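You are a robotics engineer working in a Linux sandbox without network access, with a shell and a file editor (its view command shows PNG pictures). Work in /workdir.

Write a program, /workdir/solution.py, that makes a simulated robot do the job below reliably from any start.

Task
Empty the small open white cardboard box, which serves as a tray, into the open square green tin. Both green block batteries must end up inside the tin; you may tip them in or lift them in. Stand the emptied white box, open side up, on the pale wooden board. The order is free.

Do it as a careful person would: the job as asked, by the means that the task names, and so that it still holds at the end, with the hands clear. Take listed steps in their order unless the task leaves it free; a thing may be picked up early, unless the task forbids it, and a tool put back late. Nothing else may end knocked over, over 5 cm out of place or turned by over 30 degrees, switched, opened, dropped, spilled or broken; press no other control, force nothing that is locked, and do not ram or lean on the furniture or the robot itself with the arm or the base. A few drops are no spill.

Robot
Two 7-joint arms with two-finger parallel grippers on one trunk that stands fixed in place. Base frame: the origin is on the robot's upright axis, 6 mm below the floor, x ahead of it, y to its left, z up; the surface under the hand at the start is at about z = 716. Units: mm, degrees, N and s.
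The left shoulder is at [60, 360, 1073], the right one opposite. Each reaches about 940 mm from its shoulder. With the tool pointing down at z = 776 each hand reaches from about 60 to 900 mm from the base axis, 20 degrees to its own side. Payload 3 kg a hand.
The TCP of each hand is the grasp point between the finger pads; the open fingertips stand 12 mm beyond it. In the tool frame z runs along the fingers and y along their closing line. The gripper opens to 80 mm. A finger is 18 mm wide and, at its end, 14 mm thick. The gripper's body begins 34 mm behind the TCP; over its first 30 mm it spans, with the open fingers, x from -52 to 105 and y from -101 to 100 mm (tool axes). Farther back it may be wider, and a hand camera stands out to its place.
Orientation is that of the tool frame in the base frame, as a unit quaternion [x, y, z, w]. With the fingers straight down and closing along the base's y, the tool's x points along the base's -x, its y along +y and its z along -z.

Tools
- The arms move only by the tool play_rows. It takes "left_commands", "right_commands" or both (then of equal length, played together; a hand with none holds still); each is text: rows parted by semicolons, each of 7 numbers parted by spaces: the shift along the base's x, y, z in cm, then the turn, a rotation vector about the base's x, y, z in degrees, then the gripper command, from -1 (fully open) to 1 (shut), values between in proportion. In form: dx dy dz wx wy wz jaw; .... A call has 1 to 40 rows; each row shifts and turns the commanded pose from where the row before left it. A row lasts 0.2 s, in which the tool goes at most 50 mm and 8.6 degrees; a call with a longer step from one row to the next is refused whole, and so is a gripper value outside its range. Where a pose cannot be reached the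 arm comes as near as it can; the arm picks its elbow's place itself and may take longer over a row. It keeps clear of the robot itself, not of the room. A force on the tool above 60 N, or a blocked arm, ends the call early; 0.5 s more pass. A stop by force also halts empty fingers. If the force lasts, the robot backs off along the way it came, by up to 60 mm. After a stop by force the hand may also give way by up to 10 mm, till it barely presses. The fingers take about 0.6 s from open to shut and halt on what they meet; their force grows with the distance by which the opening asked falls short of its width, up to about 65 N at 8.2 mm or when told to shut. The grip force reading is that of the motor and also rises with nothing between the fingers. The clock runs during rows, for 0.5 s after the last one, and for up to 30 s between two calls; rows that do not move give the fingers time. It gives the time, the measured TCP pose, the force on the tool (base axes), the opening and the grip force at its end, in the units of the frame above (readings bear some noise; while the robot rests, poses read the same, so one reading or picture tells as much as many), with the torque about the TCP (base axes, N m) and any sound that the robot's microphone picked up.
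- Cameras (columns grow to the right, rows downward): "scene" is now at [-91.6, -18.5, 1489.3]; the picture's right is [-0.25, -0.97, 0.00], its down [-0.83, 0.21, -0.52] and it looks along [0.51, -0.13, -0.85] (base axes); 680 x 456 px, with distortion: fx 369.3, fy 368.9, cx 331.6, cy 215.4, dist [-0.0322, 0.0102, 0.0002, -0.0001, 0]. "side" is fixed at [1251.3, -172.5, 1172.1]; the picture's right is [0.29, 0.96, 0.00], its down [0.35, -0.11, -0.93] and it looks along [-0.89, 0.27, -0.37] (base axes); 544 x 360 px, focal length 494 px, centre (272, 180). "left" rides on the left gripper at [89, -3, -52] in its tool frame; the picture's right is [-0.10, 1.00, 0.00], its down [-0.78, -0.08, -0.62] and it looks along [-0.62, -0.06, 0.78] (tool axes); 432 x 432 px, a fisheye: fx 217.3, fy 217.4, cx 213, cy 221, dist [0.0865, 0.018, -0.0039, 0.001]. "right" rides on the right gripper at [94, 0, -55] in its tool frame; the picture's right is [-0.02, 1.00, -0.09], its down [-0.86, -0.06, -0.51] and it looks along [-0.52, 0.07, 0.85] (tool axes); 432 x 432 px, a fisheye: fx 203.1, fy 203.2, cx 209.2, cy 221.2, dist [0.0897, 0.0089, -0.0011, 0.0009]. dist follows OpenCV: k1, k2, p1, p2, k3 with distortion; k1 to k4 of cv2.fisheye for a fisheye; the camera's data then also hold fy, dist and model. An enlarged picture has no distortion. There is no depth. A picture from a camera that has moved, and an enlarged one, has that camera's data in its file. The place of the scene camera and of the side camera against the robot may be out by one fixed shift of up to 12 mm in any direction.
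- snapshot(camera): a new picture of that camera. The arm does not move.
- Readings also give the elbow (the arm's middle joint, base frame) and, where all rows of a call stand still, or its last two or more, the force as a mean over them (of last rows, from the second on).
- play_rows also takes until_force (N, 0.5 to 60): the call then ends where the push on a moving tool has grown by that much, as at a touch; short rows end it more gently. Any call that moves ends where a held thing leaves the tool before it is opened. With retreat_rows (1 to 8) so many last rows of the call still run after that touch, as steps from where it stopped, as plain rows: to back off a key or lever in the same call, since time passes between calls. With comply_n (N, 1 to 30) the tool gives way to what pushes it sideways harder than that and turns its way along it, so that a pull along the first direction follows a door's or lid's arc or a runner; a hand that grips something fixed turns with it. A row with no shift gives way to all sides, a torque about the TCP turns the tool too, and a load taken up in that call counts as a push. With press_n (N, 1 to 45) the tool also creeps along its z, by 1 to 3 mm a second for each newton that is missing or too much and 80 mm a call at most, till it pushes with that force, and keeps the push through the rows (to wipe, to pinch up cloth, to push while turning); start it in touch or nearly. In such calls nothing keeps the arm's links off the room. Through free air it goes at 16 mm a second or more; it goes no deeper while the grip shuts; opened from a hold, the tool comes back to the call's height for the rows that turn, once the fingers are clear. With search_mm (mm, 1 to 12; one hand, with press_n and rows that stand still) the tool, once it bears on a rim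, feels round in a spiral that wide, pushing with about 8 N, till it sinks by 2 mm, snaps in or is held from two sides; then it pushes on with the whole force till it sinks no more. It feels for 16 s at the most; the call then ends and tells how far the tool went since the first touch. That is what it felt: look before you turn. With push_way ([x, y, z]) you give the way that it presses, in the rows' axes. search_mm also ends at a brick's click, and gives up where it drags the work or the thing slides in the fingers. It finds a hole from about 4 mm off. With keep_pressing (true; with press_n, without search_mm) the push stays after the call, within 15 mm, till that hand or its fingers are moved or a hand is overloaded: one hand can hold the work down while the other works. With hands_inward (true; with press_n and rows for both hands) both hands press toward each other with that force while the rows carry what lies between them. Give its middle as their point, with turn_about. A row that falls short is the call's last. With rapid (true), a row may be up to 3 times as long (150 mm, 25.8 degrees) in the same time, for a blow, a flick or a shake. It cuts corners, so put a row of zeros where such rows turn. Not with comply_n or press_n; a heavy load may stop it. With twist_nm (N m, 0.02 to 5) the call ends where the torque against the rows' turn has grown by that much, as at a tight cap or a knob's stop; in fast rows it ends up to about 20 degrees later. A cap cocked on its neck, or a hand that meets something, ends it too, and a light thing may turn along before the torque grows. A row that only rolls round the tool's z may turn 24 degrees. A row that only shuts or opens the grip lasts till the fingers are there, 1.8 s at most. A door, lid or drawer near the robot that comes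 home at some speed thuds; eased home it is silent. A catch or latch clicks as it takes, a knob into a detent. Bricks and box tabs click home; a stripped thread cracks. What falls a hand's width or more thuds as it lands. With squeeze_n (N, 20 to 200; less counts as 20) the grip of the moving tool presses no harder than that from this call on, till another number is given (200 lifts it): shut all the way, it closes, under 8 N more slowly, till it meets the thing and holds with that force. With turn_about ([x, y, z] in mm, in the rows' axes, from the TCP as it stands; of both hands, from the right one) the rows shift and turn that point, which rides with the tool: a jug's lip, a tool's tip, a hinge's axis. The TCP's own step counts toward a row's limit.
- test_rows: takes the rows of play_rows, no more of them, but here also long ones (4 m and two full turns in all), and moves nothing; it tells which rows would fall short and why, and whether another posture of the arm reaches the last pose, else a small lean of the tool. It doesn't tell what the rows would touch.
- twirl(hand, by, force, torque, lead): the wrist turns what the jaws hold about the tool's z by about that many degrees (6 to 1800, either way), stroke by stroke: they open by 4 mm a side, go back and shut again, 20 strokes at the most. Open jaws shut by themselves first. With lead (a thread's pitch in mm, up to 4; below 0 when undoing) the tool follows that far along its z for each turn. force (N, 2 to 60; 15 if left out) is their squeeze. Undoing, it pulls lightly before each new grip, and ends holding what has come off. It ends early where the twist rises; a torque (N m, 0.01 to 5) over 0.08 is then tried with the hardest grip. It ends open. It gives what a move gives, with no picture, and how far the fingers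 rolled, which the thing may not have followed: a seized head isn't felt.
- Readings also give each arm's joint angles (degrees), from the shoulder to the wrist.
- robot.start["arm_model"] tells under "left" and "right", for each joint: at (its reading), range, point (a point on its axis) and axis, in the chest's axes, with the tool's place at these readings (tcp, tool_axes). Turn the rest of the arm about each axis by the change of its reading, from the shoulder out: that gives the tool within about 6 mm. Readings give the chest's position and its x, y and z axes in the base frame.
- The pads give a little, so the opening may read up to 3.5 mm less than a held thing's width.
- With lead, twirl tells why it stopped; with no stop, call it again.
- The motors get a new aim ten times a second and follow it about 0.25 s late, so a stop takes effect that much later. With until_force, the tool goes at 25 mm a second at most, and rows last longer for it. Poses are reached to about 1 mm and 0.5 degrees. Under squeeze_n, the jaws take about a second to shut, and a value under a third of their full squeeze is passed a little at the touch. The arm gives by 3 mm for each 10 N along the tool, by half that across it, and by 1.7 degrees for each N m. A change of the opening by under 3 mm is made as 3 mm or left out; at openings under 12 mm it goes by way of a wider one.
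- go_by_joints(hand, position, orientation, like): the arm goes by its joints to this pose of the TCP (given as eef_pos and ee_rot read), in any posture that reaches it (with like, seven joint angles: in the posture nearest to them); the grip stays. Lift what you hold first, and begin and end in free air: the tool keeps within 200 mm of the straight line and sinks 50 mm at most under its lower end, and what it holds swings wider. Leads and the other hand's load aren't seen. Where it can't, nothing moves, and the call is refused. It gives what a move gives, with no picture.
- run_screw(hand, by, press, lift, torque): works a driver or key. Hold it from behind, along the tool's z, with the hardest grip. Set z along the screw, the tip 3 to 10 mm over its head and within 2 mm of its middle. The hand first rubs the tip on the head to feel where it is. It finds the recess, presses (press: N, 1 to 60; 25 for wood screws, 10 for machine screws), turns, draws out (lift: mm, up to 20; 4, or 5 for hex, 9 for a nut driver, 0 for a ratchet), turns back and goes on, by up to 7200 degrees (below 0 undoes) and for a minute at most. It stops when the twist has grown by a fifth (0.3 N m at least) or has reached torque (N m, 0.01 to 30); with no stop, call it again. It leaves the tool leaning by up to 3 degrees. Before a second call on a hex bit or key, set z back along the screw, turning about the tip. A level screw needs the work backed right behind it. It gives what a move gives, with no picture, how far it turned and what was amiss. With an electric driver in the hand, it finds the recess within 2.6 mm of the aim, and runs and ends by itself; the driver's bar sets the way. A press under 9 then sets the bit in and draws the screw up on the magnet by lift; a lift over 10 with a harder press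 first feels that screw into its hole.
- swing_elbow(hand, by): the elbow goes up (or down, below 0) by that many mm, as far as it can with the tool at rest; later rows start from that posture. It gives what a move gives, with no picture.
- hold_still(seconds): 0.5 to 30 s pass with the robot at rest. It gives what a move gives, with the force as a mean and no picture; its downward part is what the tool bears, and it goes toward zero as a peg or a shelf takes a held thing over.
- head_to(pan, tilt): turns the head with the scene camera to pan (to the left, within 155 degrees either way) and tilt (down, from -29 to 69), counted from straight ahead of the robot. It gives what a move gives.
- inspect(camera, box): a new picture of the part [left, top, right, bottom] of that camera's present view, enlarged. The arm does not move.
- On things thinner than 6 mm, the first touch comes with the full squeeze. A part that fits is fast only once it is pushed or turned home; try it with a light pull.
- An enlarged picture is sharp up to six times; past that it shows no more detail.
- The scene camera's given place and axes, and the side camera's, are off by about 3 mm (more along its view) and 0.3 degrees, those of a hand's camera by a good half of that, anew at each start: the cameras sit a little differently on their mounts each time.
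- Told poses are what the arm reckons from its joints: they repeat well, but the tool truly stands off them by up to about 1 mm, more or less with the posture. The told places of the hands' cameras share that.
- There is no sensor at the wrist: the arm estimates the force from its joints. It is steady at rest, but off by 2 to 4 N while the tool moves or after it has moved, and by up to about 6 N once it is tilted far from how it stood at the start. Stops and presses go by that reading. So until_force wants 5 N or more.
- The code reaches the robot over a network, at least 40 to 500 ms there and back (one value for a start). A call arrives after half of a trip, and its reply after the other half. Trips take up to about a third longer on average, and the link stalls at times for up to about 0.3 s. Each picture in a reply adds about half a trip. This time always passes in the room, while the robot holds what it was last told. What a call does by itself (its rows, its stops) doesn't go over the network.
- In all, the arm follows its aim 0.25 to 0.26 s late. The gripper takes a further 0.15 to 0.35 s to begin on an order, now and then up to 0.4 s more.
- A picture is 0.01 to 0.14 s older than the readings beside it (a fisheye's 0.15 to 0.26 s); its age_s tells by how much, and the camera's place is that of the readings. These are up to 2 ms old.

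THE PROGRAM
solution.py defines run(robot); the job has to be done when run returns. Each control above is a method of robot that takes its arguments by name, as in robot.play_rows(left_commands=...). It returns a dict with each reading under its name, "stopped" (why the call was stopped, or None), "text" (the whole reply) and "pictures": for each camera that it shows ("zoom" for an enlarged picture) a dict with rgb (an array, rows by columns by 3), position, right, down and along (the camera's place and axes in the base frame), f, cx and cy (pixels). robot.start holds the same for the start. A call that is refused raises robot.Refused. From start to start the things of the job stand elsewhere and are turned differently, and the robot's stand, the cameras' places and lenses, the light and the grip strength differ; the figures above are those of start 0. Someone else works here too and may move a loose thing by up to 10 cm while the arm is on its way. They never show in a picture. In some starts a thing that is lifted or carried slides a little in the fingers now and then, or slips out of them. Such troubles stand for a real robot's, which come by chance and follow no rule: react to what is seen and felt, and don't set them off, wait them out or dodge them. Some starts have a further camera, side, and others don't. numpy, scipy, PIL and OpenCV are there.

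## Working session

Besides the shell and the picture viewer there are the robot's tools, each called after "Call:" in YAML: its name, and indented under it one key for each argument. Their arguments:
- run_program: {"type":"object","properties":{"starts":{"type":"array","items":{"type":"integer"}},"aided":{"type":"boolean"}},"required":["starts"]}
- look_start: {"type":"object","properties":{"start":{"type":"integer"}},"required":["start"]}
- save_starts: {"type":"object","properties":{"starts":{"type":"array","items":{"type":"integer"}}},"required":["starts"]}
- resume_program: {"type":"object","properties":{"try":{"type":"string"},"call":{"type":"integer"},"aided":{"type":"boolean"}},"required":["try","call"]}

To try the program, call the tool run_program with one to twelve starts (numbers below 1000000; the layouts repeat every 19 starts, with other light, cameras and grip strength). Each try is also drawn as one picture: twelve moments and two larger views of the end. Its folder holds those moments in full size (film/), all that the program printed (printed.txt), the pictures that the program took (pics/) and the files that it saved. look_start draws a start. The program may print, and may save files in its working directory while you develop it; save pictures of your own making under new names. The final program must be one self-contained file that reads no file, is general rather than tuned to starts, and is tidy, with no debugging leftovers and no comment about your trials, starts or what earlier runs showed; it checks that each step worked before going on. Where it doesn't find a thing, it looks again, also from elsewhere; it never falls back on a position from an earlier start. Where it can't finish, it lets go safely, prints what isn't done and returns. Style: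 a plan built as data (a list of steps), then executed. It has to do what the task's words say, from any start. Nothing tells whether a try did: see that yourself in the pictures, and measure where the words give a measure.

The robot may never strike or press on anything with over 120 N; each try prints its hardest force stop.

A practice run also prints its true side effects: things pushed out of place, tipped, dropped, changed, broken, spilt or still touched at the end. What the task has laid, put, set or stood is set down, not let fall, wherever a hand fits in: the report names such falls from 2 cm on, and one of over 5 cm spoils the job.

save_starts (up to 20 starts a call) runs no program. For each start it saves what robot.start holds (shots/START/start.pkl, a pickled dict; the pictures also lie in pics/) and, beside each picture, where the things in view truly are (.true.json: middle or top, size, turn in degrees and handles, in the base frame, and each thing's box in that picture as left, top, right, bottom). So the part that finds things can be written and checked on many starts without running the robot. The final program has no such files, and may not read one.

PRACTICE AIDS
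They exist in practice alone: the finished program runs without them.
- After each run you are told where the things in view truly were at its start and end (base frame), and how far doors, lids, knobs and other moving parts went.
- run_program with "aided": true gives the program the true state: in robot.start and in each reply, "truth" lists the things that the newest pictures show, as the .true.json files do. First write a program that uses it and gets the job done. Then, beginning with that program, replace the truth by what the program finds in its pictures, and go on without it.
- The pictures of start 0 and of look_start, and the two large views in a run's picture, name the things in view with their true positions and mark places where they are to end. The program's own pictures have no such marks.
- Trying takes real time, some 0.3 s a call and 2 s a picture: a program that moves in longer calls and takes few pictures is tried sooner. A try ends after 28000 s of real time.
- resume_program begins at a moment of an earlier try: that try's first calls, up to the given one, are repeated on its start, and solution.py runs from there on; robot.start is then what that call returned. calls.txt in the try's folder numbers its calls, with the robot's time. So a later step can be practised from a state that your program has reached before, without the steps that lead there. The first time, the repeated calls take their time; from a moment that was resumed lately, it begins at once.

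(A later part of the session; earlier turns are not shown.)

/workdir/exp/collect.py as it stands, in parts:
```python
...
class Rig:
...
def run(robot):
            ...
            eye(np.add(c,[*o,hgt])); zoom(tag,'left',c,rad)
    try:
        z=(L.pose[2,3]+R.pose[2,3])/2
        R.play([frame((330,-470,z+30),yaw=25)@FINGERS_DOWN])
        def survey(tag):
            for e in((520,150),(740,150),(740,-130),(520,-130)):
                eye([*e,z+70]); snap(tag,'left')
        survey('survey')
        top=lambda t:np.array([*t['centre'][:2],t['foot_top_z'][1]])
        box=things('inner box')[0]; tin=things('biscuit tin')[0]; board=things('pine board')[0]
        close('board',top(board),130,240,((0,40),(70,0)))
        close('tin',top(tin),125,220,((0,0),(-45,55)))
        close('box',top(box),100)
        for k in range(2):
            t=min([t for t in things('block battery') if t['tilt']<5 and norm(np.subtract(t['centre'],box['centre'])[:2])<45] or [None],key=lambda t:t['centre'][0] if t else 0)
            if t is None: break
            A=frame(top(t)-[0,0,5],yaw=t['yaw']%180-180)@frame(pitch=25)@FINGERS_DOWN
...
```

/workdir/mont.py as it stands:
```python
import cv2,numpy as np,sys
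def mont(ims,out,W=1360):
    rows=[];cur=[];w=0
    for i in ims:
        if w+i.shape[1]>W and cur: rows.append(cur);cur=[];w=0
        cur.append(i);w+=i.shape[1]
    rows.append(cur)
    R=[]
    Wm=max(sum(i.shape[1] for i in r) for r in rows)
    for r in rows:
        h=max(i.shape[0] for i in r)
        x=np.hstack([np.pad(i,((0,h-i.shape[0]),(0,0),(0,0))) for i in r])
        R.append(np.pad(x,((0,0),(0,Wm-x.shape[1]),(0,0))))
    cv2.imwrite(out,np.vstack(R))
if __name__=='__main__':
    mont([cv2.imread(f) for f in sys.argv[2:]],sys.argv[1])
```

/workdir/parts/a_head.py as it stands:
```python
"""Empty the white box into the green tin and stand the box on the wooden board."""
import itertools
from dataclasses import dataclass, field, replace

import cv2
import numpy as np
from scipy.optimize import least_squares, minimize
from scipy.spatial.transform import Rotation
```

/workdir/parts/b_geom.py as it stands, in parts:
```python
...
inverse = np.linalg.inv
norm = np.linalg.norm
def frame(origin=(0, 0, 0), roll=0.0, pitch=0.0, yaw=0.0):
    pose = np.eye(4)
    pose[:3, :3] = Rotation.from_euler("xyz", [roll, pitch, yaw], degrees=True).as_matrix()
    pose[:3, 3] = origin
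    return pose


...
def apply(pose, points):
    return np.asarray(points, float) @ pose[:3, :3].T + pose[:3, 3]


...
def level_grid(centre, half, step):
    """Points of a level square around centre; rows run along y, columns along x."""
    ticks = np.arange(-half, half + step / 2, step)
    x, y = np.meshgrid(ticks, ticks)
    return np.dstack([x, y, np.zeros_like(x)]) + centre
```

View /workdir/pics/a.png

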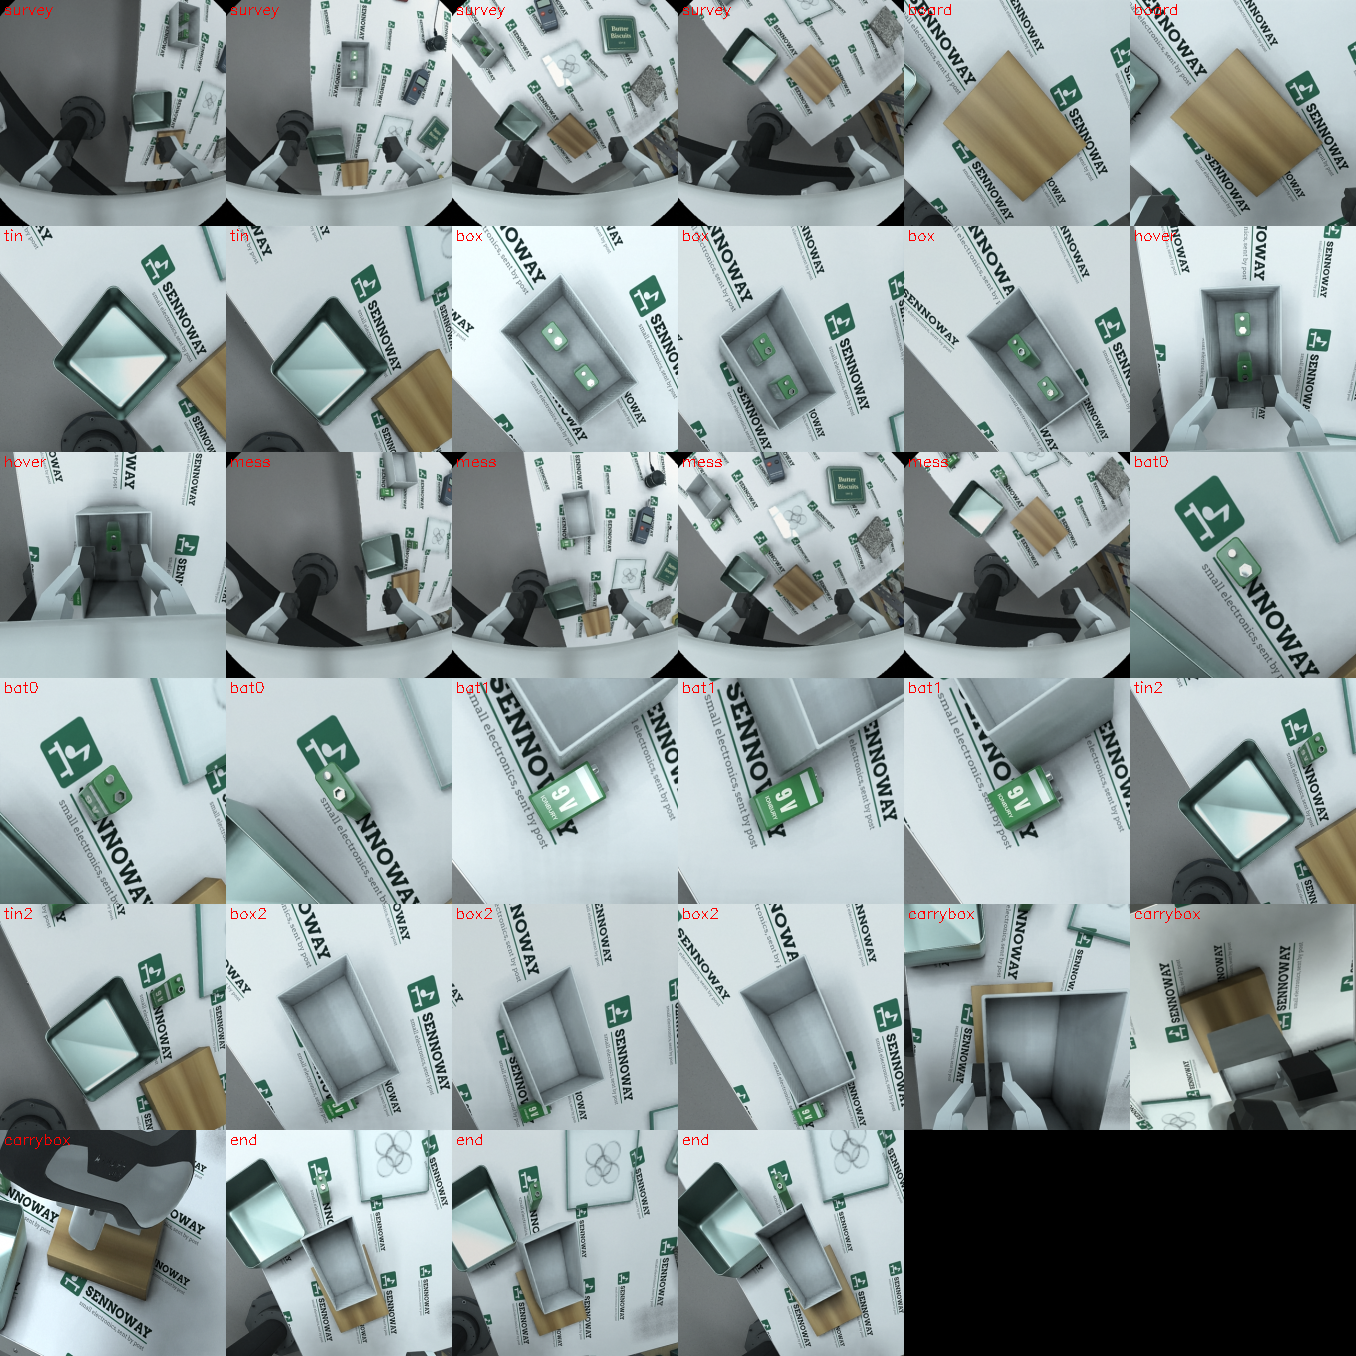

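```bash
cd /workdir; sed -i 's/frame((430,-450,z+30),yaw=25)/frame((330,-470,z+30),yaw=25)/' exp/collect.py; cat parts/a_head.py parts/b_geom.py parts/e_arm.py exp/collect.py > solution.py
```

```text
(no output)
```

Call:
run_program:
  starts: [32,33,34,35,36,37,38,39,41,43,44,45]
  aided: true

```text
start 32: the program ran to its end; ended at 105 s after 88 calls; force stops 0; side effects: none; picture: runs/010_start32/film.png
truly, at the start (base frame, mm): block battery middle [794.0, 109.0, 734.0], turned -139.0 degrees; biscuit tin middle [562.0, -33.0, 734.0], turned -66.0 degrees; block battery middle [754.0, 75.0, 734.0], turned -139.0 degrees; inner box middle [774.0, 92.0, 737.0], turned -139.0 degrees; pine board top top [470.0, -215.0, 726.0], turned -56.0 degrees; pine board middle [470.0, -215.0, 717.0], turned -56.0 degrees; glass plate middle [697.0, -181.0, 711.0], turned -141.0 degrees; biscuit tin lid middle [820.0, -356.0, 714.0], turned -166.0 degrees; granite tile middle [674.0, -480.0, 715.0], turned 179.0 degrees; sound meter middle [917.0, -148.0, 720.0], turned -146.0 degrees
truly, at the end (base frame, mm): block battery middle [471.0, -217.0, 753.0], turned -145.0 degrees; biscuit tin middle [563.0, -32.0, 734.0], turned -66.0 degrees; block battery middle [564.0, -4.0, 720.0], turned -110.0 degrees; inner box middle [471.0, -213.0, 756.0], turned -146.0 degrees; pine board top top [470.0, -215.0, 726.0], turned -56.0 degrees; pine board middle [470.0, -215.0, 717.0], turned -56.0 degrees; speaker carton middle [327.0, -804.0, 937.0], turned -134.0 degrees; glass plate middle [697.0, -181.0, 711.0], turned -141.0 degrees; granite tile middle [674.0, -480.0, 715.0], turned 179.0 degrees; speaker carton middle [412.0, -881.0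, 937.0], turned -140.0 degrees
truly, parts that move: sound meter hold button slides from 0 (shut) to 1 (open) mm: -0 at the start, -0 to -0 on the way, -0 at the end; sound meter power button slides from 0 (shut) to 1 (open) mm: -0 at the start, -0 to -0 on the way, -0 at the end; music player minus button slides from 0 (shut) to 1 (open) mm: -0 at the start, -0 to -0 on the way, -0 at the end
down stopped in row 5 (left hand): the force on the tool changed by as much as was asked; the commanded pose now lies on the row's line, as far along as the tool got [ 0.6 -0.1  4.8]
eye [ 451. -283. 1016.] None 16.272387977257797

start 33: the program ran to its end; ended at 127 s after 84 calls; force stops 0; side effects: none; picture: runs/010_start33/film.png
truly, at the start (base frame, mm): block battery middle [823.0, 191.0, 851.0], turned -130.0 degrees; biscuit tin middle [646.0, -72.0, 850.0], turned 53.0 degrees; block battery middle [785.0, 144.0, 851.0], turned -130.0 degrees; inner box middle [804.0, 168.0, 855.0], turned -130.0 degrees; pine board top top [515.0, -225.0, 842.0], turned -34.0 degrees; pine board middle [515.0, -225.0, 832.0], turned -34.0 degrees; glass plate middle [793.0, -217.0, 825.0], turned -120.0 degrees
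truly, at the end (base frame, mm): block battery middle [533.0, -204.0, 873.0], turned -119.0 degrees; biscuit tin middle [646.0, -72.0, 850.0], turned 53.0 degrees; block battery middle [785.0, 76.0, 830.0], turned -69.0 degrees; inner box middle [514.0, -224.0, 876.0], turned -124.0 degrees; pine board top top [515.0, -225.0, 842.0], turned -34.0 degrees; pine board middle [515.0, -225.0, 832.0], turned -34.0 degrees; glass plate middle [793.0, -217.0, 825.0], turned -120.0 degrees
truly, parts that move: sound meter power button slides from 0 (shut) to 2 (open) mm: -0 at the start, -0 to -0 on the way, -0 at the end; music player minus button slides from 0 (shut) to 2 (open) mm: -0 at the start, -0 to -0 on the way, -0 at the end; sound meter hold button slides from 0 (shut) to 2 (open) mm: -0 at the start, -0 to -0 on the way, -0 at the end

start 34: the program ran to its end; ended at 121 s after 88 calls; force stops 0; side effects: none; picture: runs/010_start34/film.png
truly, at the start (base frame, mm): block battery middle [784.0, 70.0, 726.0], turned -141.0 degrees; biscuit tin middle [628.0, -51.0, 725.0], turned 172.0 degrees; block battery middle [744.0, 37.0, 726.0], turned -141.0 degrees; inner box middle [764.0, 54.0, 729.0], turned -141.0 degrees; pine board top top [454.0, -233.0, 718.0], turned -33.0 degrees; pine board middle [454.0, -233.0, 709.0], turned -33.0 degrees; glass plate middle [635.0, -255.0, 703.0], turned -147.0 degrees; granite tile middle [659.0, -446.0, 707.0], turned -142.0 degrees
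truly, at the end (base frame, mm): block battery middle [756.0, -92.0, 708.0], turned -72.0 degrees; biscuit tin middle [626.0, -51.0, 725.0], turned 171.0 degrees; block battery middle [628.0, -74.0, 712.0], turned -142.0 degrees; inner box middle [485.0, -278.0, 748.0], turned -123.0 degrees; pine board top top [454.0, -233.0, 718.0], turned -33.0 degrees; pine board middle [454.0, -233.0, 709.0], turned -33.0 degrees; glass plate middle [635.0, -255.0, 703.0], turned -147.0 degrees; granite tile middle [659.0, -446.0, 707.0], turned -142.0 degrees; speaker carton middle [288.0, -823.0, 936.0], turned -136.0 degrees; spray bottle trigger middle [730.0, -614.0, 895.0], turned to -0.0 degrees (shut 0.0, open 20.0); sponge middle [640.0, -633.0, 715.0]
truly, parts that move: sound meter power button slides from 0 (shut) to 1 (open) mm: -0 at the start, -0 to -0 on the way, -0 at the end; sound meter hold button slides from 0 (shut) to 1 (open) mm: -0 at the start, -0 to -0 on the way, -0 at the end; spray bottle trigger turns from 0 (shut) to 20 (open) degrees: -0 at the start, -0 to -0 on the way, -0 at the end
down stopped in row 5 (left hand): the force on the tool changed by as much as was asked; the commanded pose now lies on the row's line, as far along as the tool got [0.9 0.1 4.2]
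eye [ 465. -348. 1008.] None 29.951837137156236

start 35: the program ran to its end; ended at 99 s after 88 calls; force stops 0; side effects: none; picture: runs/010_start35/film.png
truly, at the start (base frame, mm): block battery middle [787.0, 177.0, 840.0], turned -135.0 degrees; biscuit tin middle [637.0, 7.0, 837.0], turned 65.0 degrees; block battery middle [745.0, 135.0, 840.0], turned -135.0 degrees; inner box middle [766.0, 156.0, 843.0], turned -135.0 degrees; pine board top top [429.0, -213.0, 831.0], turned -46.0 degrees; glass plate middle [665.0, -239.0, 814.0], turned -139.0 degrees; pine board middle [429.0, -213.0, 820.0], turned -46.0 degrees; sound meter power button middle [857.0, -63.0, 839.0], slid to -0.0 (shut 0.0, open 1.0); sound meter hold button middle [867.0, -87.0, 839.0], slid to -0.0 (shut 0.0, open 1.0); biscuit tin lid middle [858.0, -326.0, 817.0], turned -160.0 degrees; granite tile middle [663.0, -499.0, 818.0], turned -179.0 degrees; sound meter middle [890.0, -63.0, 824.0], turned -67.0 degrees
truly, at the end (base frame, mm): block battery middle [743.0, 62.0, 836.0], turned -136.0 degrees; biscuit tin middle [652.0, 4.0, 837.0], turned 62.0 degrees; block battery middle [690.0, 15.0, 823.0], turned -126.0 degrees; inner box middle [421.0, -242.0, 864.0], turned -136.0 degrees; pine board top top [429.0, -213.0, 831.0], turned -46.0 degrees; pine board middle [429.0, -213.0, 820.0], turned -46.0 degrees; glass plate middle [665.0, -239.0, 814.0], turned -139.0 degrees; speaker carton middle [338.0, -888.0, 1075.0], turned -130.0 degrees; granite tile middle [663.0, -499.0, 818.0], turned -179.0 degrees
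truly, parts that move: sound meter power button slides from 0 (shut) to 1 (open) mm: -0 at the start, -0 to -0 on the way, -0 at the end; sound meter hold button slides from 0 (shut) to 1 (open) mm: -0 at the start, -0 to -0 on the way, -0 at the end; black speaker card slot slides from 0 (shut) to 0 (open) mm: 0 at the start, 0 to 0 on the way, 0 at the end
eye [ 401. -312. 1124.] None 21.36226550978938

start 36: the program ran to its end; ended at 94 s after 88 calls; force stops 0; side effects: none; picture: runs/010_start36/film.png
truly, at the start (base frame, mm): block battery middle [799.0, 25.0, 732.0], turned -141.0 degrees; biscuit tin middle [591.0, -91.0, 729.0], turned -47.0 degrees; block battery middle [758.0, -8.0, 732.0], turned -141.0 degrees; inner box middle [778.0, 9.0, 735.0], turned -141.0 degrees; pine board top top [469.0, -282.0, 724.0], turned -63.0 degrees; pine board middle [469.0, -282.0, 715.0], turned -63.0 degrees; glass plate middle [661.0, -332.0, 710.0], turned -101.0 degrees
truly, at the end (base frame, mm): block battery middle [706.0, 49.0, 714.0], turned -95.0 degrees; biscuit tin middle [591.0, -91.0, 729.0], turned -47.0 degrees; block battery middle [575.0, -58.0, 732.0], turned -136.0 degrees; inner box middle [476.0, -266.0, 754.0], turned -153.0 degrees; pine board top top [469.0, -282.0, 724.0], turned -63.0 degrees; pine board middle [469.0, -282.0, 715.0], turned -63.0 degrees; glass plate middle [661.0, -332.0, 710.0], turned -101.0 degrees; speaker carton middle [302.0, -873.0, 938.0], turned -136.0 degrees
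truly, parts that move: sound meter hold button slides from 0 (shut) to 1 (open) mm: -0 at the start, -0 to -0 on the way, -0 at the end; sound meter power button slides from 0 (shut) to 1 (open) mm: -0 at the start, -0 to -0 on the way, -0 at the end
down stopped in row 5 (left hand): the force on the tool changed by as much as was asked; the commanded pose now lies on the row's line, as far along as the tool got [ 0.5 -0.6  4.9]
down stopped in row 5 (left hand): the force on the tool changed by as much as was asked; the commanded pose now lies on the row's line, as far along as the tool got [ 1.4 -0.7  4.8]
eye [ 456. -336. 1014.] None 50.61640109108542

start 37: the program ran to its end; ended at 91 s after 85 calls; force stops 0; side effects: none; picture: runs/010_start37/film.png
truly, at the start (base frame, mm): block battery middle [803.0, 10.0, 750.0], turned -142.0 degrees; biscuit tin middle [629.0, -78.0, 747.0], turned -166.0 degrees; block battery middle [761.0, -23.0, 750.0], turned -142.0 degrees; inner box middle [782.0, -7.0, 753.0], turned -142.0 degrees; pine board top top [444.0, -277.0, 742.0], turned -59.0 degrees; pine board middle [444.0, -277.0, 733.0], turned -59.0 degrees; glass plate middle [680.0, -280.0, 727.0], turned -149.0 degrees
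truly, at the end (base frame, mm): block battery middle [414.0, -302.0, 755.0], turned -144.0 degrees; biscuit tin middle [628.0, -79.0, 747.0], turned -167.0 degrees; block battery middle [721.0, -112.0, 736.0], turned -31.0 degrees; inner box middle [426.0, -307.0, 772.0], turned -149.0 degrees; pine board top top [444.0, -277.0, 742.0], turned -59.0 degrees; pine board middle [444.0, -277.0, 733.0], turned -59.0 degrees; glass plate middle [680.0, -280.0, 727.0], turned -149.0 degrees; speaker carton middle [284.0, -891.0, 962.0], turned -137.0 degrees
truly, parts that move: sound meter power button slides from 0 (shut) to 1 (open) mm: -0 at the start, -0 to -0 on the way, -0 at the end; sound meter hold button slides from 0 (shut) to 1 (open) mm: -0 at the start, -0 to -0 on the way, -0 at the end
eye [ 426. -307. 1032.] None 64.85497035352374
eye [ 406. -377. 1032.] None 67.36370265999412

start 38: the program ran to its end; ended at 97 s after 88 calls; force stops 0; side effects: none; picture: runs/010_start38/film.png
truly, at the start (base frame, mm): block battery middle [773.0, 184.0, 742.0], turned -128.0 degrees; biscuit tin middle [595.0, 43.0, 739.0], turned -121.0 degrees; block battery middle [741.0, 143.0, 742.0], turned -128.0 degrees; inner box middle [757.0, 164.0, 745.0], turned -128.0 degrees; pine board top top [521.0, -182.0, 734.0], turned -38.0 degrees; pine board middle [521.0, -182.0, 725.0], turned -38.0 degrees; glass plate middle [719.0, -169.0, 719.0], turned -159.0 degrees
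truly, at the end (base frame, mm): block battery middle [675.0, -26.0, 728.0], turned 51.0 degrees; biscuit tin middle [595.0, 43.0, 739.0], turned -121.0 degrees; block battery middle [584.0, 16.0, 742.0], turned -128.0 degrees; inner box middle [849.0, 157.0, 745.0], turned -125.0 degrees; pine board top top [521.0, -182.0, 734.0], turned -38.0 degrees; sound meter power button middle [841.0, -19.0, 741.0], slid to -0.0 (shut 0.0, open 1.0); sound meter hold button middle [850.0, -40.0, 741.0], slid to -0.0 (shut 0.0, open 1.0); sound meter middle [870.0, -18.0, 728.0], turned -64.0 degrees; glass plate middle [719.0, -169.0, 719.0], turned -159.0 degrees; black speaker middle [1028.0, 70.0, 740.0], turned -113.0 degrees; biscuit tin lid middle [886.0, -254.0, 722.0], turned -132.0 degrees; music player minus button middle [1017.0, 266.0, 730.0], slid to -0.0 (shut 0.0, open 1.0); speaker carton middle [490.0, -798.0, 948.0], turned -123.0 degrees; music player plus button middle [1037.0, 250.0, 730.0], slid to -0.0 (shut 0.0, open 1.0); pine board middle [521.0, -182.0, 725.0], turned -38.0 degrees; memory card middle [1049.0, -186.0, 716.0], turned -56.0 degrees
truly, parts that move: sound meter power button slides from 0 (shut) to 1 (open) mm: -0 at the start, -0 to -0 on the way, -0 at the end; sound meter hold button slides from 0 (shut) to 1 (open) mm: -0 at the start, -0 to -0 on the way, -0 at the end; music player minus button slides from 0 (shut) to 1 (open) mm: -0 at the start, -0 to -0 on the way, -0 at the end; music player plus button slides from 0 (shut) to 1 (open) mm: -0 at the start, -0 to -0 on the way, -0 at the end; black speaker power switch slides from 0 (shut) to 4 (open) mm: 3.7 at the start, 3.7 to 3.7 on the way, 3.7 at the end; black speaker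 card slot slides from 0 (shut) to 0 (open) mm: 0 at the start, 0 to 0 on the way, 0 at the end

start 39: the program ran to its end; ended at 126 s after 88 calls; force stops 0; side effects: none; picture: runs/010_start39/film.png
truly, at the start (base frame, mm): block battery middle [763.0, 159.0, 839.0], turned -135.0 degrees; biscuit tin middle [597.0, 10.0, 839.0], turned 43.0 degrees; block battery middle [721.0, 117.0, 839.0], turned -135.0 degrees; inner box middle [742.0, 138.0, 843.0], turned -135.0 degrees; pine board top top [405.0, -207.0, 830.0], turned -32.0 degrees; glass plate middle [639.0, -222.0, 813.0], turned -130.0 degrees; pine board middle [405.0, -207.0, 820.0], turned -32.0 degrees; sound meter hold button middle [815.0, -92.0, 838.0], slid to -0.0 (shut 0.0, open 1.0); sound meter power button middle [805.0, -68.0, 838.0], slid to -0.0 (shut 0.0, open 1.0); biscuit tin lid middle [813.0, -356.0, 817.0], turned -158.0 degrees; sound meter middle [839.0, -69.0, 823.0], turned -68.0 degrees
truly, at the end (base frame, mm): block battery middle [434.0, -165.0, 860.0], turned -122.0 degrees; biscuit tin middle [581.0, -4.0, 839.0], turned 36.0 degrees; block battery middle [574.0, -54.0, 823.0], turned 170.0 degrees; inner box middle [404.0, -207.0, 864.0], turned -122.0 degrees; pine board top top [405.0, -207.0, 830.0], turned -32.0 degrees; pine board middle [405.0, -207.0, 820.0], turned -32.0 degrees; glass plate middle [639.0, -222.0, 813.0], turned -130.0 degrees
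truly, parts that move: sound meter hold button slides from 0 (shut) to 1 (open) mm: -0 at the start, -0 to -0 on the way, -0 at the end; sound meter power button slides from 0 (shut) to 1 (open) mm: -0 at the start, -0 to -0 on the way, -0 at the end; music player minus button slides from 0 (shut) to 1 (open) mm: -0 at the start, -0 to -0 on the way, -0 at the end; music player plus button slides from 0 (shut) to 1 (open) mm: -0 at the start, -0 to -0 on the way, -0 at the end; music player play button slides from 0 (shut) to 1 (open) mm: -0 at the start, -0 to -0 on the way, -0 at the end

start 41: the program ran to its end; ended at 103 s after 88 calls; force stops 0; side effects: none; picture: runs/010_start41/film.png
truly, at the start (base frame, mm): block battery middle [806.0, 243.0, 830.0], turned -131.0 degrees; biscuit tin middle [652.0, 122.0, 830.0], turned 45.0 degrees; block battery middle [767.0, 199.0, 830.0], turned -131.0 degrees; inner box middle [787.0, 221.0, 834.0], turned -131.0 degrees; pine board top top [481.0, -160.0, 822.0], turned -42.0 degrees; glass plate middle [734.0, -128.0, 805.0], turned -165.0 degrees; pine board middle [481.0, -160.0, 811.0], turned -42.0 degrees; granite tile middle [755.0, -369.0, 809.0], turned -109.0 degrees; biscuit tin lid middle [890.0, -247.0, 809.0], turned -138.0 degrees; sound meter hold button middle [898.0, -12.0, 829.0], slid to -0.0 (shut 0.0, open 1.0); sound meter power button middle [886.0, 10.0, 829.0], slid to -0.0 (shut 0.0, open 1.0); sound meter middle [919.0, 14.0, 815.0], turned -61.0 degrees
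truly, at the end (base frame, mm): block battery middle [465.0, -137.0, 851.0], turned -135.0 degrees; biscuit tin middle [652.0, 122.0, 830.0], turned 45.0 degrees; block battery middle [637.0, 100.0, 815.0], turned -159.0 degrees; inner box middle [481.0, -160.0, 855.0], turned -132.0 degrees; pine board top top [481.0, -161.0, 822.0], turned -42.0 degrees; pine board middle [481.0, -161.0, 811.0], turned -42.0 degrees; speaker carton middle [428.0, -837.0, 1061.0], turned -127.0 degrees; glass plate middle [734.0, -128.0, 805.0], turned -165.0 degrees; granite tile middle [755.0, -369.0, 809.0], turned -109.0 degrees
truly, parts that move: sound meter hold button slides from 0 (shut) to 1 (open) mm: -0 at the start, -0 to -0 on the way, -0 at the end; sound meter power button slides from 0 (shut) to 1 (open) mm: -0 at the start, -0 to -0 on the way, -0 at the end

start 43: the program ran to its end; ended at 106 s after 84 calls; force stops 0; side effects: none; picture: runs/010_start43/film.png
truly, at the start (base frame, mm): block battery middle [835.0, 217.0, 842.0], turned -129.0 degrees; biscuit tin middle [551.0, 9.0, 840.0], turned 131.0 degrees; block battery middle [797.0, 170.0, 842.0], turned -129.0 degrees; inner box middle [816.0, 193.0, 845.0], turned -129.0 degrees; pine board top top [515.0, -198.0, 833.0], turned -24.0 degrees; pine board middle [515.0, -198.0, 822.0], turned -24.0 degrees; glass plate middle [835.0, -135.0, 816.0], turned -119.0 degrees
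truly, at the end (base frame, mm): block battery middle [539.0, -169.0, 863.0], turned -113.0 degrees; biscuit tin middle [548.0, 7.0, 840.0], turned 129.0 degrees; block battery middle [777.0, 68.0, 821.0], turned -80.0 degrees; inner box middle [529.0, -202.0, 867.0], turned -114.0 degrees; pine board top top [515.0, -198.0, 833.0], turned -24.0 degrees; pine board middle [515.0, -198.0, 822.0], turned -24.0 degrees
truly, parts that move: sound meter hold button slides from 0 (shut) to 2 (open) mm: -0 at the start, -0 to -0 on the way, -0 at the end; sound meter power button slides from 0 (shut) to 2 (open) mm: -0 at the start, -0 to -0 on the way, -0 at the end; music player play button slides from 0 (shut) to 2 (open) mm: -0 at the start, -0 to -0 on the way, -0 at the end

start 44: the program ran to its end; ended at 124 s after 88 calls; force stops 0; side effects: none; picture: runs/010_start44/film.png
truly, at the start (base frame, mm): block battery middle [849.0, 133.0, 769.0], turned -134.0 degrees; biscuit tin middle [729.0, -55.0, 769.0], turned -139.0 degrees; block battery middle [811.0, 94.0, 769.0], turned -134.0 degrees; inner box middle [830.0, 113.0, 773.0], turned -134.0 degrees; pine board top top [541.0, -227.0, 761.0], turned -54.0 degrees; pine board middle [541.0, -227.0, 752.0], turned -54.0 degrees; glass plate middle [805.0, -201.0, 746.0], turned -138.0 degrees
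truly, at the end (base frame, mm): block battery middle [715.0, -49.0, 770.0], turned -131.0 degrees; biscuit tin middle [730.0, -55.0, 769.0], turned -139.0 degrees; block battery middle [817.0, 2.0, 766.0], turned -138.0 degrees; inner box middle [567.0, -260.0, 792.0], turned -144.0 degrees; pine board top top [541.0, -227.0, 761.0], turned -54.0 degrees; pine board middle [541.0, -227.0, 752.0], turned -54.0 degrees; glass plate middle [805.0, -201.0, 746.0], turned -138.0 degrees; speaker carton middle [453.0, -851.0, 979.0], turned -129.0 degrees
truly, parts that move: sound meter hold button slides from 0 (shut) to 1 (open) mm: -0 at the start, -0 to -0 on the way, -0 at the end; sound meter power button slides from 0 (shut) to 1 (open) mm: -0 at the start, -0 to -0 on the way, -0 at the end; black speaker card slot slides from 0 (shut) to 0 (open) mm: 0 at the start, 0 to 0 on the way, 0 at the end; black speaker minus button slides from 0 (shut) to 1 (open) mm: -0 at the start, -0 to -0 on the way, -0 at the end

start 45: the program ran to its end; ended at 103 s after 81 calls; force stops 0; side effects: block battery on the floor; picture: runs/010_start45/film.png
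truly, at the start (base frame, mm): block battery middle [756.0, 151.0, 728.0], turned -132.0 degrees; biscuit tin middle [581.0, -45.0, 728.0], turned -136.0 degrees; block battery middle [721.0, 113.0, 728.0], turned -132.0 degrees; inner box middle [739.0, 132.0, 731.0], turned -132.0 degrees; pine board top top [459.0, -186.0, 721.0], turned -37.0 degrees; pine board middle [459.0, -186.0, 711.0], turned -37.0 degrees; glass plate middle [714.0, -160.0, 706.0], turned -128.0 degrees; granite tile middle [710.0, -446.0, 709.0], turned -143.0 degrees; biscuit tin lid middle [842.0, -294.0, 709.0], turned -165.0 degrees
truly, at the end (base frame, mm): block battery middle [927.0, -279.0, 2.0], turned -134.0 degrees; biscuit tin middle [581.0, -45.0, 728.0], turned -136.0 degrees; block battery middle [479.0, -201.0, 737.0], turned -28.0 degrees; inner box middle [486.0, -217.0, 750.0], turned -127.0 degrees; pine board top top [459.0, -186.0, 721.0], turned -38.0 degrees; pine board middle [459.0, -186.0, 711.0], turned -38.0 degrees; speaker carton middle [404.0, -807.0, 938.0], turned -127.0 degrees; granite tile middle [710.0, -446.0, 709.0], turned -143.0 degrees; glass plate middle [714.0, -160.0, 706.0], turned -128.0 degrees
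truly, parts that move: sound meter power button slides from 0 (shut) to 1 (open) mm: -0 at the start, -0 to -0 on the way, -0 at the end; sound meter hold button slides from 0 (shut) to 1 (open) mm: -0 at the start, -0 to -0 on the way, -0 at the end; music player minus button slides from 0 (shut) to 1 (open) mm: -0 at the start, -0 to -0 on the way, -0 at the end; black speaker card slot slides from 0 (shut) to 0 (open) mm: 0 at the start, 0 to 0 on the way, 0 at the end
down stopped in row 5 (left hand): the force on the tool changed by as much as was asked; the commanded pose now lies on the row's line, as far along as the tool got [ 0.6 -0.5  5.4]
down stopped in row 5 (left hand): the force on the tool changed by as much as was asked; the commanded pose now lies on the row's line, as far along as the tool got [0.1 0.3 5.7]
```

```bash
cd /workdir
cat > parts/c_view.py <<'E'

# ---------------------------------------------------------------- pictures

FISHEYE_LIMIT = np.radians(57)


def project(camera, points):
    """Pixel columns and rows of base-frame points, and their angles from the camera's axis."""
    local = (points - camera["position"]) @ np.array([camera["right"], camera["down"], camera["along"]]).T
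    radius = np.hypot(local[..., 0], local[..., 1]) + 1e-9
    angle = np.arctan2(radius, local[..., 2])
    if camera.get("model") == "fisheye":
        ideal, terms = angle, camera["dist"]
    else:
        ideal, terms = np.tan(np.minimum(angle, 1.3)), camera.get("dist", ())[:2]
    scale = ideal * np.polyval([*terms[::-1], 1.0], ideal ** 2) / radius
    return (camera["cx"] + camera["f"] * scale * local[..., 0],
            camera["cy"] + camera.get("fy", camera["f"]) * scale * local[..., 1], angle)


def ramp(value, zero_at, one_at):
    return np.clip((value - zero_at) / (one_at - zero_at), 0, 1)


class View:
    """A white-balanced picture that can be read at points of the base frame."""

    def __init__(self, picture, hand=None, opening=0.0):
        self.camera, self.hand, self.opening = picture, hand, opening
        self.eye = np.asarray(picture["position"])
        rgb = cv2.GaussianBlur(picture["rgb"].astype(np.float32), (0, 0), 0.8)
        grey = rgb.mean(axis=2)
        self.shade = np.log(grey + 25)
        rgb = cv2.GaussianBlur(rgb, (0, 0), 1.0) + 6
        red, green, blue = np.log(rgb / self.white(rgb, grey)).transpose(2, 0, 1)
        self.tint = np.dstack([green - red, green - blue])

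    @staticmethod
    def white(rgb, grey):
        """The commonest colour among the light pixels."""
        light = rgb[grey >= 0.6 * np.percentile(grey, 90)][::7]
        tint = np.log(light[:, [1]] / light[:, [0, 2]])
        near = np.ones(len(light), bool)
        for _ in range(3):
            distance = norm(tint - np.median(tint[near], axis=0), axis=1)
            near = distance <= np.percentile(distance, 40)
        return np.median(light[near], axis=0)

    def read(self, layer, points):
        """The layer's values at the points, and which of the points are in view."""
        image = getattr(self, layer)
        columns, rows, angle = project(self.camera, points)
        seen = ((angle < FISHEYE_LIMIT) & (columns > 0) & (rows > 0) & (columns < image.shape[1] - 1)
                & (rows < image.shape[0] - 1) & ~self.behind_hand(points))
        maps = [a.reshape(-1, a.shape[-1]).astype(np.float32) for a in (columns, rows)]
        values = cv2.remap(image, *maps, cv2.INTER_LINEAR, borderMode=cv2.BORDER_REPLICATE)
        return values.reshape(seen.shape + image.shape[2:]), seen

    def behind_hand(self, points):
        """Which points the camera's own gripper hides."""
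        if self.hand is None:
            return np.zeros(points.shape[:-1], bool)
        eye = apply(inverse(self.hand), self.eye)
        ray = (points - self.eye) @ self.hand[:3, :3]
        travel = (eye[0] - 10) / np.maximum(-ray[..., 0], 1e-6)
        aside = np.abs(eye[1] + travel * ray[..., 1]) - self.opening / 2
        ahead = eye[2] + travel * ray[..., 2]
        fingers = (ahead < 15) & (aside > -4 - self.opening / 8) & (aside < 31 - 13 * ramp(ahead, -20, 0))
        return fingers | (ahead < -26)

E
cat > dev.py <<'E'
import glob,pickle,time,sys,os
src=''.join(open(f).read() for f in sorted(glob.glob('/workdir/parts/*.py')))
open('/tmp/_sol.py','w').write(src)
exec(compile(src,'/tmp/_sol.py','exec'))
from mont import mont
FILES=sorted(glob.glob('/workdir/runs/*/data.pkl'))
def load(f): return pickle.load(open(f,'rb'))
def mk(d): return View(d['pic'],*d['tools'][d['cam']]) if d['cam'] in d['tools'] else View(d['pic'])
def tagged(D,tag): return [d for d in D if d['tag']==tag]
def things(d,n):
    t=d['truth']; t=t['things'] if isinstance(t,dict) else t
    return [x for x in t if x['name']==n]
def thing(ds,n):
    for d in ds[::-1]:
        if things(d,n): return things(d,n)[0]
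def name(f): return f.split('/')[-2].replace('_start','/')
def tframe(t): return frame([*t['centre'][:2],t['foot_top_z'][1]],yaw=t['yaw'])
E
cat > /tmp/col.py <<'E'
import sys; sys.path.insert(0,'/workdir')
from dev import *
ims=[]
for f in FILES[:14]:
    D=load(f)
    for tag,k in(('box',0),('tin2',0),('bat1',1)):
        ds=tagged(D,tag)
        if not ds: continue
        v=mk(ds[k]); a,b=v.tint[...,0],v.tint[...,1]
        m=np.dstack([ramp(a-2*b,0,.3),ramp(np.minimum(a,2*b-.9*a),0,.25),ramp(-a,0,.3)])*255
        ims+= [cv2.resize(ds[k]['pic']['rgb'][:,:,::-1],(113,113),interpolation=3),cv2.resize(m.astype('uint8'),(113,113),interpolation=3)]
mont(ims,'/workdir/pics/a.png')
for f in FILES:
    D=load(f); out=[]
    for k in(0,1):
        d=tagged(D,'box')[k]; v=mk(d); t=things(d,'block battery')[0]
        P=apply(tframe(t),[[(x,y,-3) for x in np.linspace(-10,10,9) for y in(-5.5,5.5)]])
        out.append(np.median(v.read('tint',P)[0][0],0))
    d=tagged(D,'board')[0]; v=mk(d); T=v.tint.reshape(-1,2); out.append(np.median(T[T[:,0]>np.percentile(T[:,0],99)],0))
    out.append(np.median(v.read('tint',level_grid(tframe(thing([d],'pine board'))[:3,3],30,3))[0].reshape(-1,2),0))
    d=tagged(D,'tin')[0]; v=mk(d); t=thing([d],'biscuit tin'); s=t['size'][0]/2
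    out.append(np.median(v.read('tint',apply(tframe(t),[[(x,y,-15) for x in np.linspace(-40,40,9) for y in(-s,s)]]))[0][0],0))
    out.append(np.median(v.read('tint',level_grid(tframe(t)[:3,3]-[0,0,45],30,3))[0].reshape(-1,2),0))
    print(name(f),' '.join('%s %5.2f %5.2f |'%(n,*o) for n,o in zip(('bat','bat','logo','board','wall','floor'),out)))
E
python3 /tmp/col.py
```

```text
009/2 bat  0.20  0.14 | bat  0.40  0.30 | logo  0.71  0.23 | board -0.17  0.34 | wall  0.26  0.06 | floor  0.11  0.02 |
009/4 bat  0.14  0.13 | bat  0.27  0.26 | logo  0.80  0.40 | board -0.24  0.26 | wall  0.23  0.12 | floor  0.09  0.06 |
010/32 bat  0.12  0.08 | bat  0.24  0.20 | logo  0.99  0.74 | board -0.25  0.24 | wall  0.15  0.04 | floor  0.03 -0.00 |
010/33 bat  0.21  0.18 | bat  0.35  0.31 | logo  0.81  0.14 | board -0.19  0.35 | wall  0.19  0.10 | floor  0.10  0.07 |
010/34 bat  0.14  0.11 | bat  0.30  0.28 | logo  0.87  0.45 | board -0.20  0.36 | wall  0.21  0.07 | floor -0.02 -0.02 |
010/35 bat  0.20  0.08 | bat  0.41  0.27 | logo  1.19  0.78 | board -0.28  0.29 | wall  0.19  0.05 | floor -0.06  0.03 |
010/36 bat  0.20  0.17 | bat  0.34  0.30 | logo  0.95  0.33 | board -0.24  0.27 | wall  0.21  0.14 | floor  0.09  0.07 |
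010/37 bat  0.09  0.04 | bat  0.36  0.30 | logo  0.67  0.10 | board -0.18  0.32 | wall  0.15  0.07 | floor  0.03  0.04 |
010/38 bat  0.21  0.11 | bat  0.33  0.22 | logo  0.75  0.60 | board -0.25  0.27 | wall  0.25  0.08 | floor  0.02  0.00 |
010/39 bat  0.16  0.06 | bat  0.34  0.20 | logo  0.71  0.46 | board -0.18  0.24 | wall  0.20  0.05 | floor -0.04 -0.00 |
010/41 bat  0.23  0.20 | bat  0.38  0.37 | logo  0.77  0.25 | board -0.22  0.31 | wall  0.25  0.09 | floor  0.14  0.05 |
010/43 bat  0.21  0.20 | bat  0.41  0.40 | logo  1.08  0.21 | board -0.21  0.36 | wall  0.29  0.15 | floor  0.02  0.09 |
010/44 bat  0.18  0.16 | bat  0.12  0.11 | logo  0.81  0.16 | board -0.19  0.33 | wall  0.19  0.12 | floor  0.03  0.08 |
010/45 bat  0.16  0.17 | bat  0.31  0.33 | logo  0.76  0.26 | board -0.21  0.28 | wall  0.19  0.09 | floor  0.05  0.05 |
```

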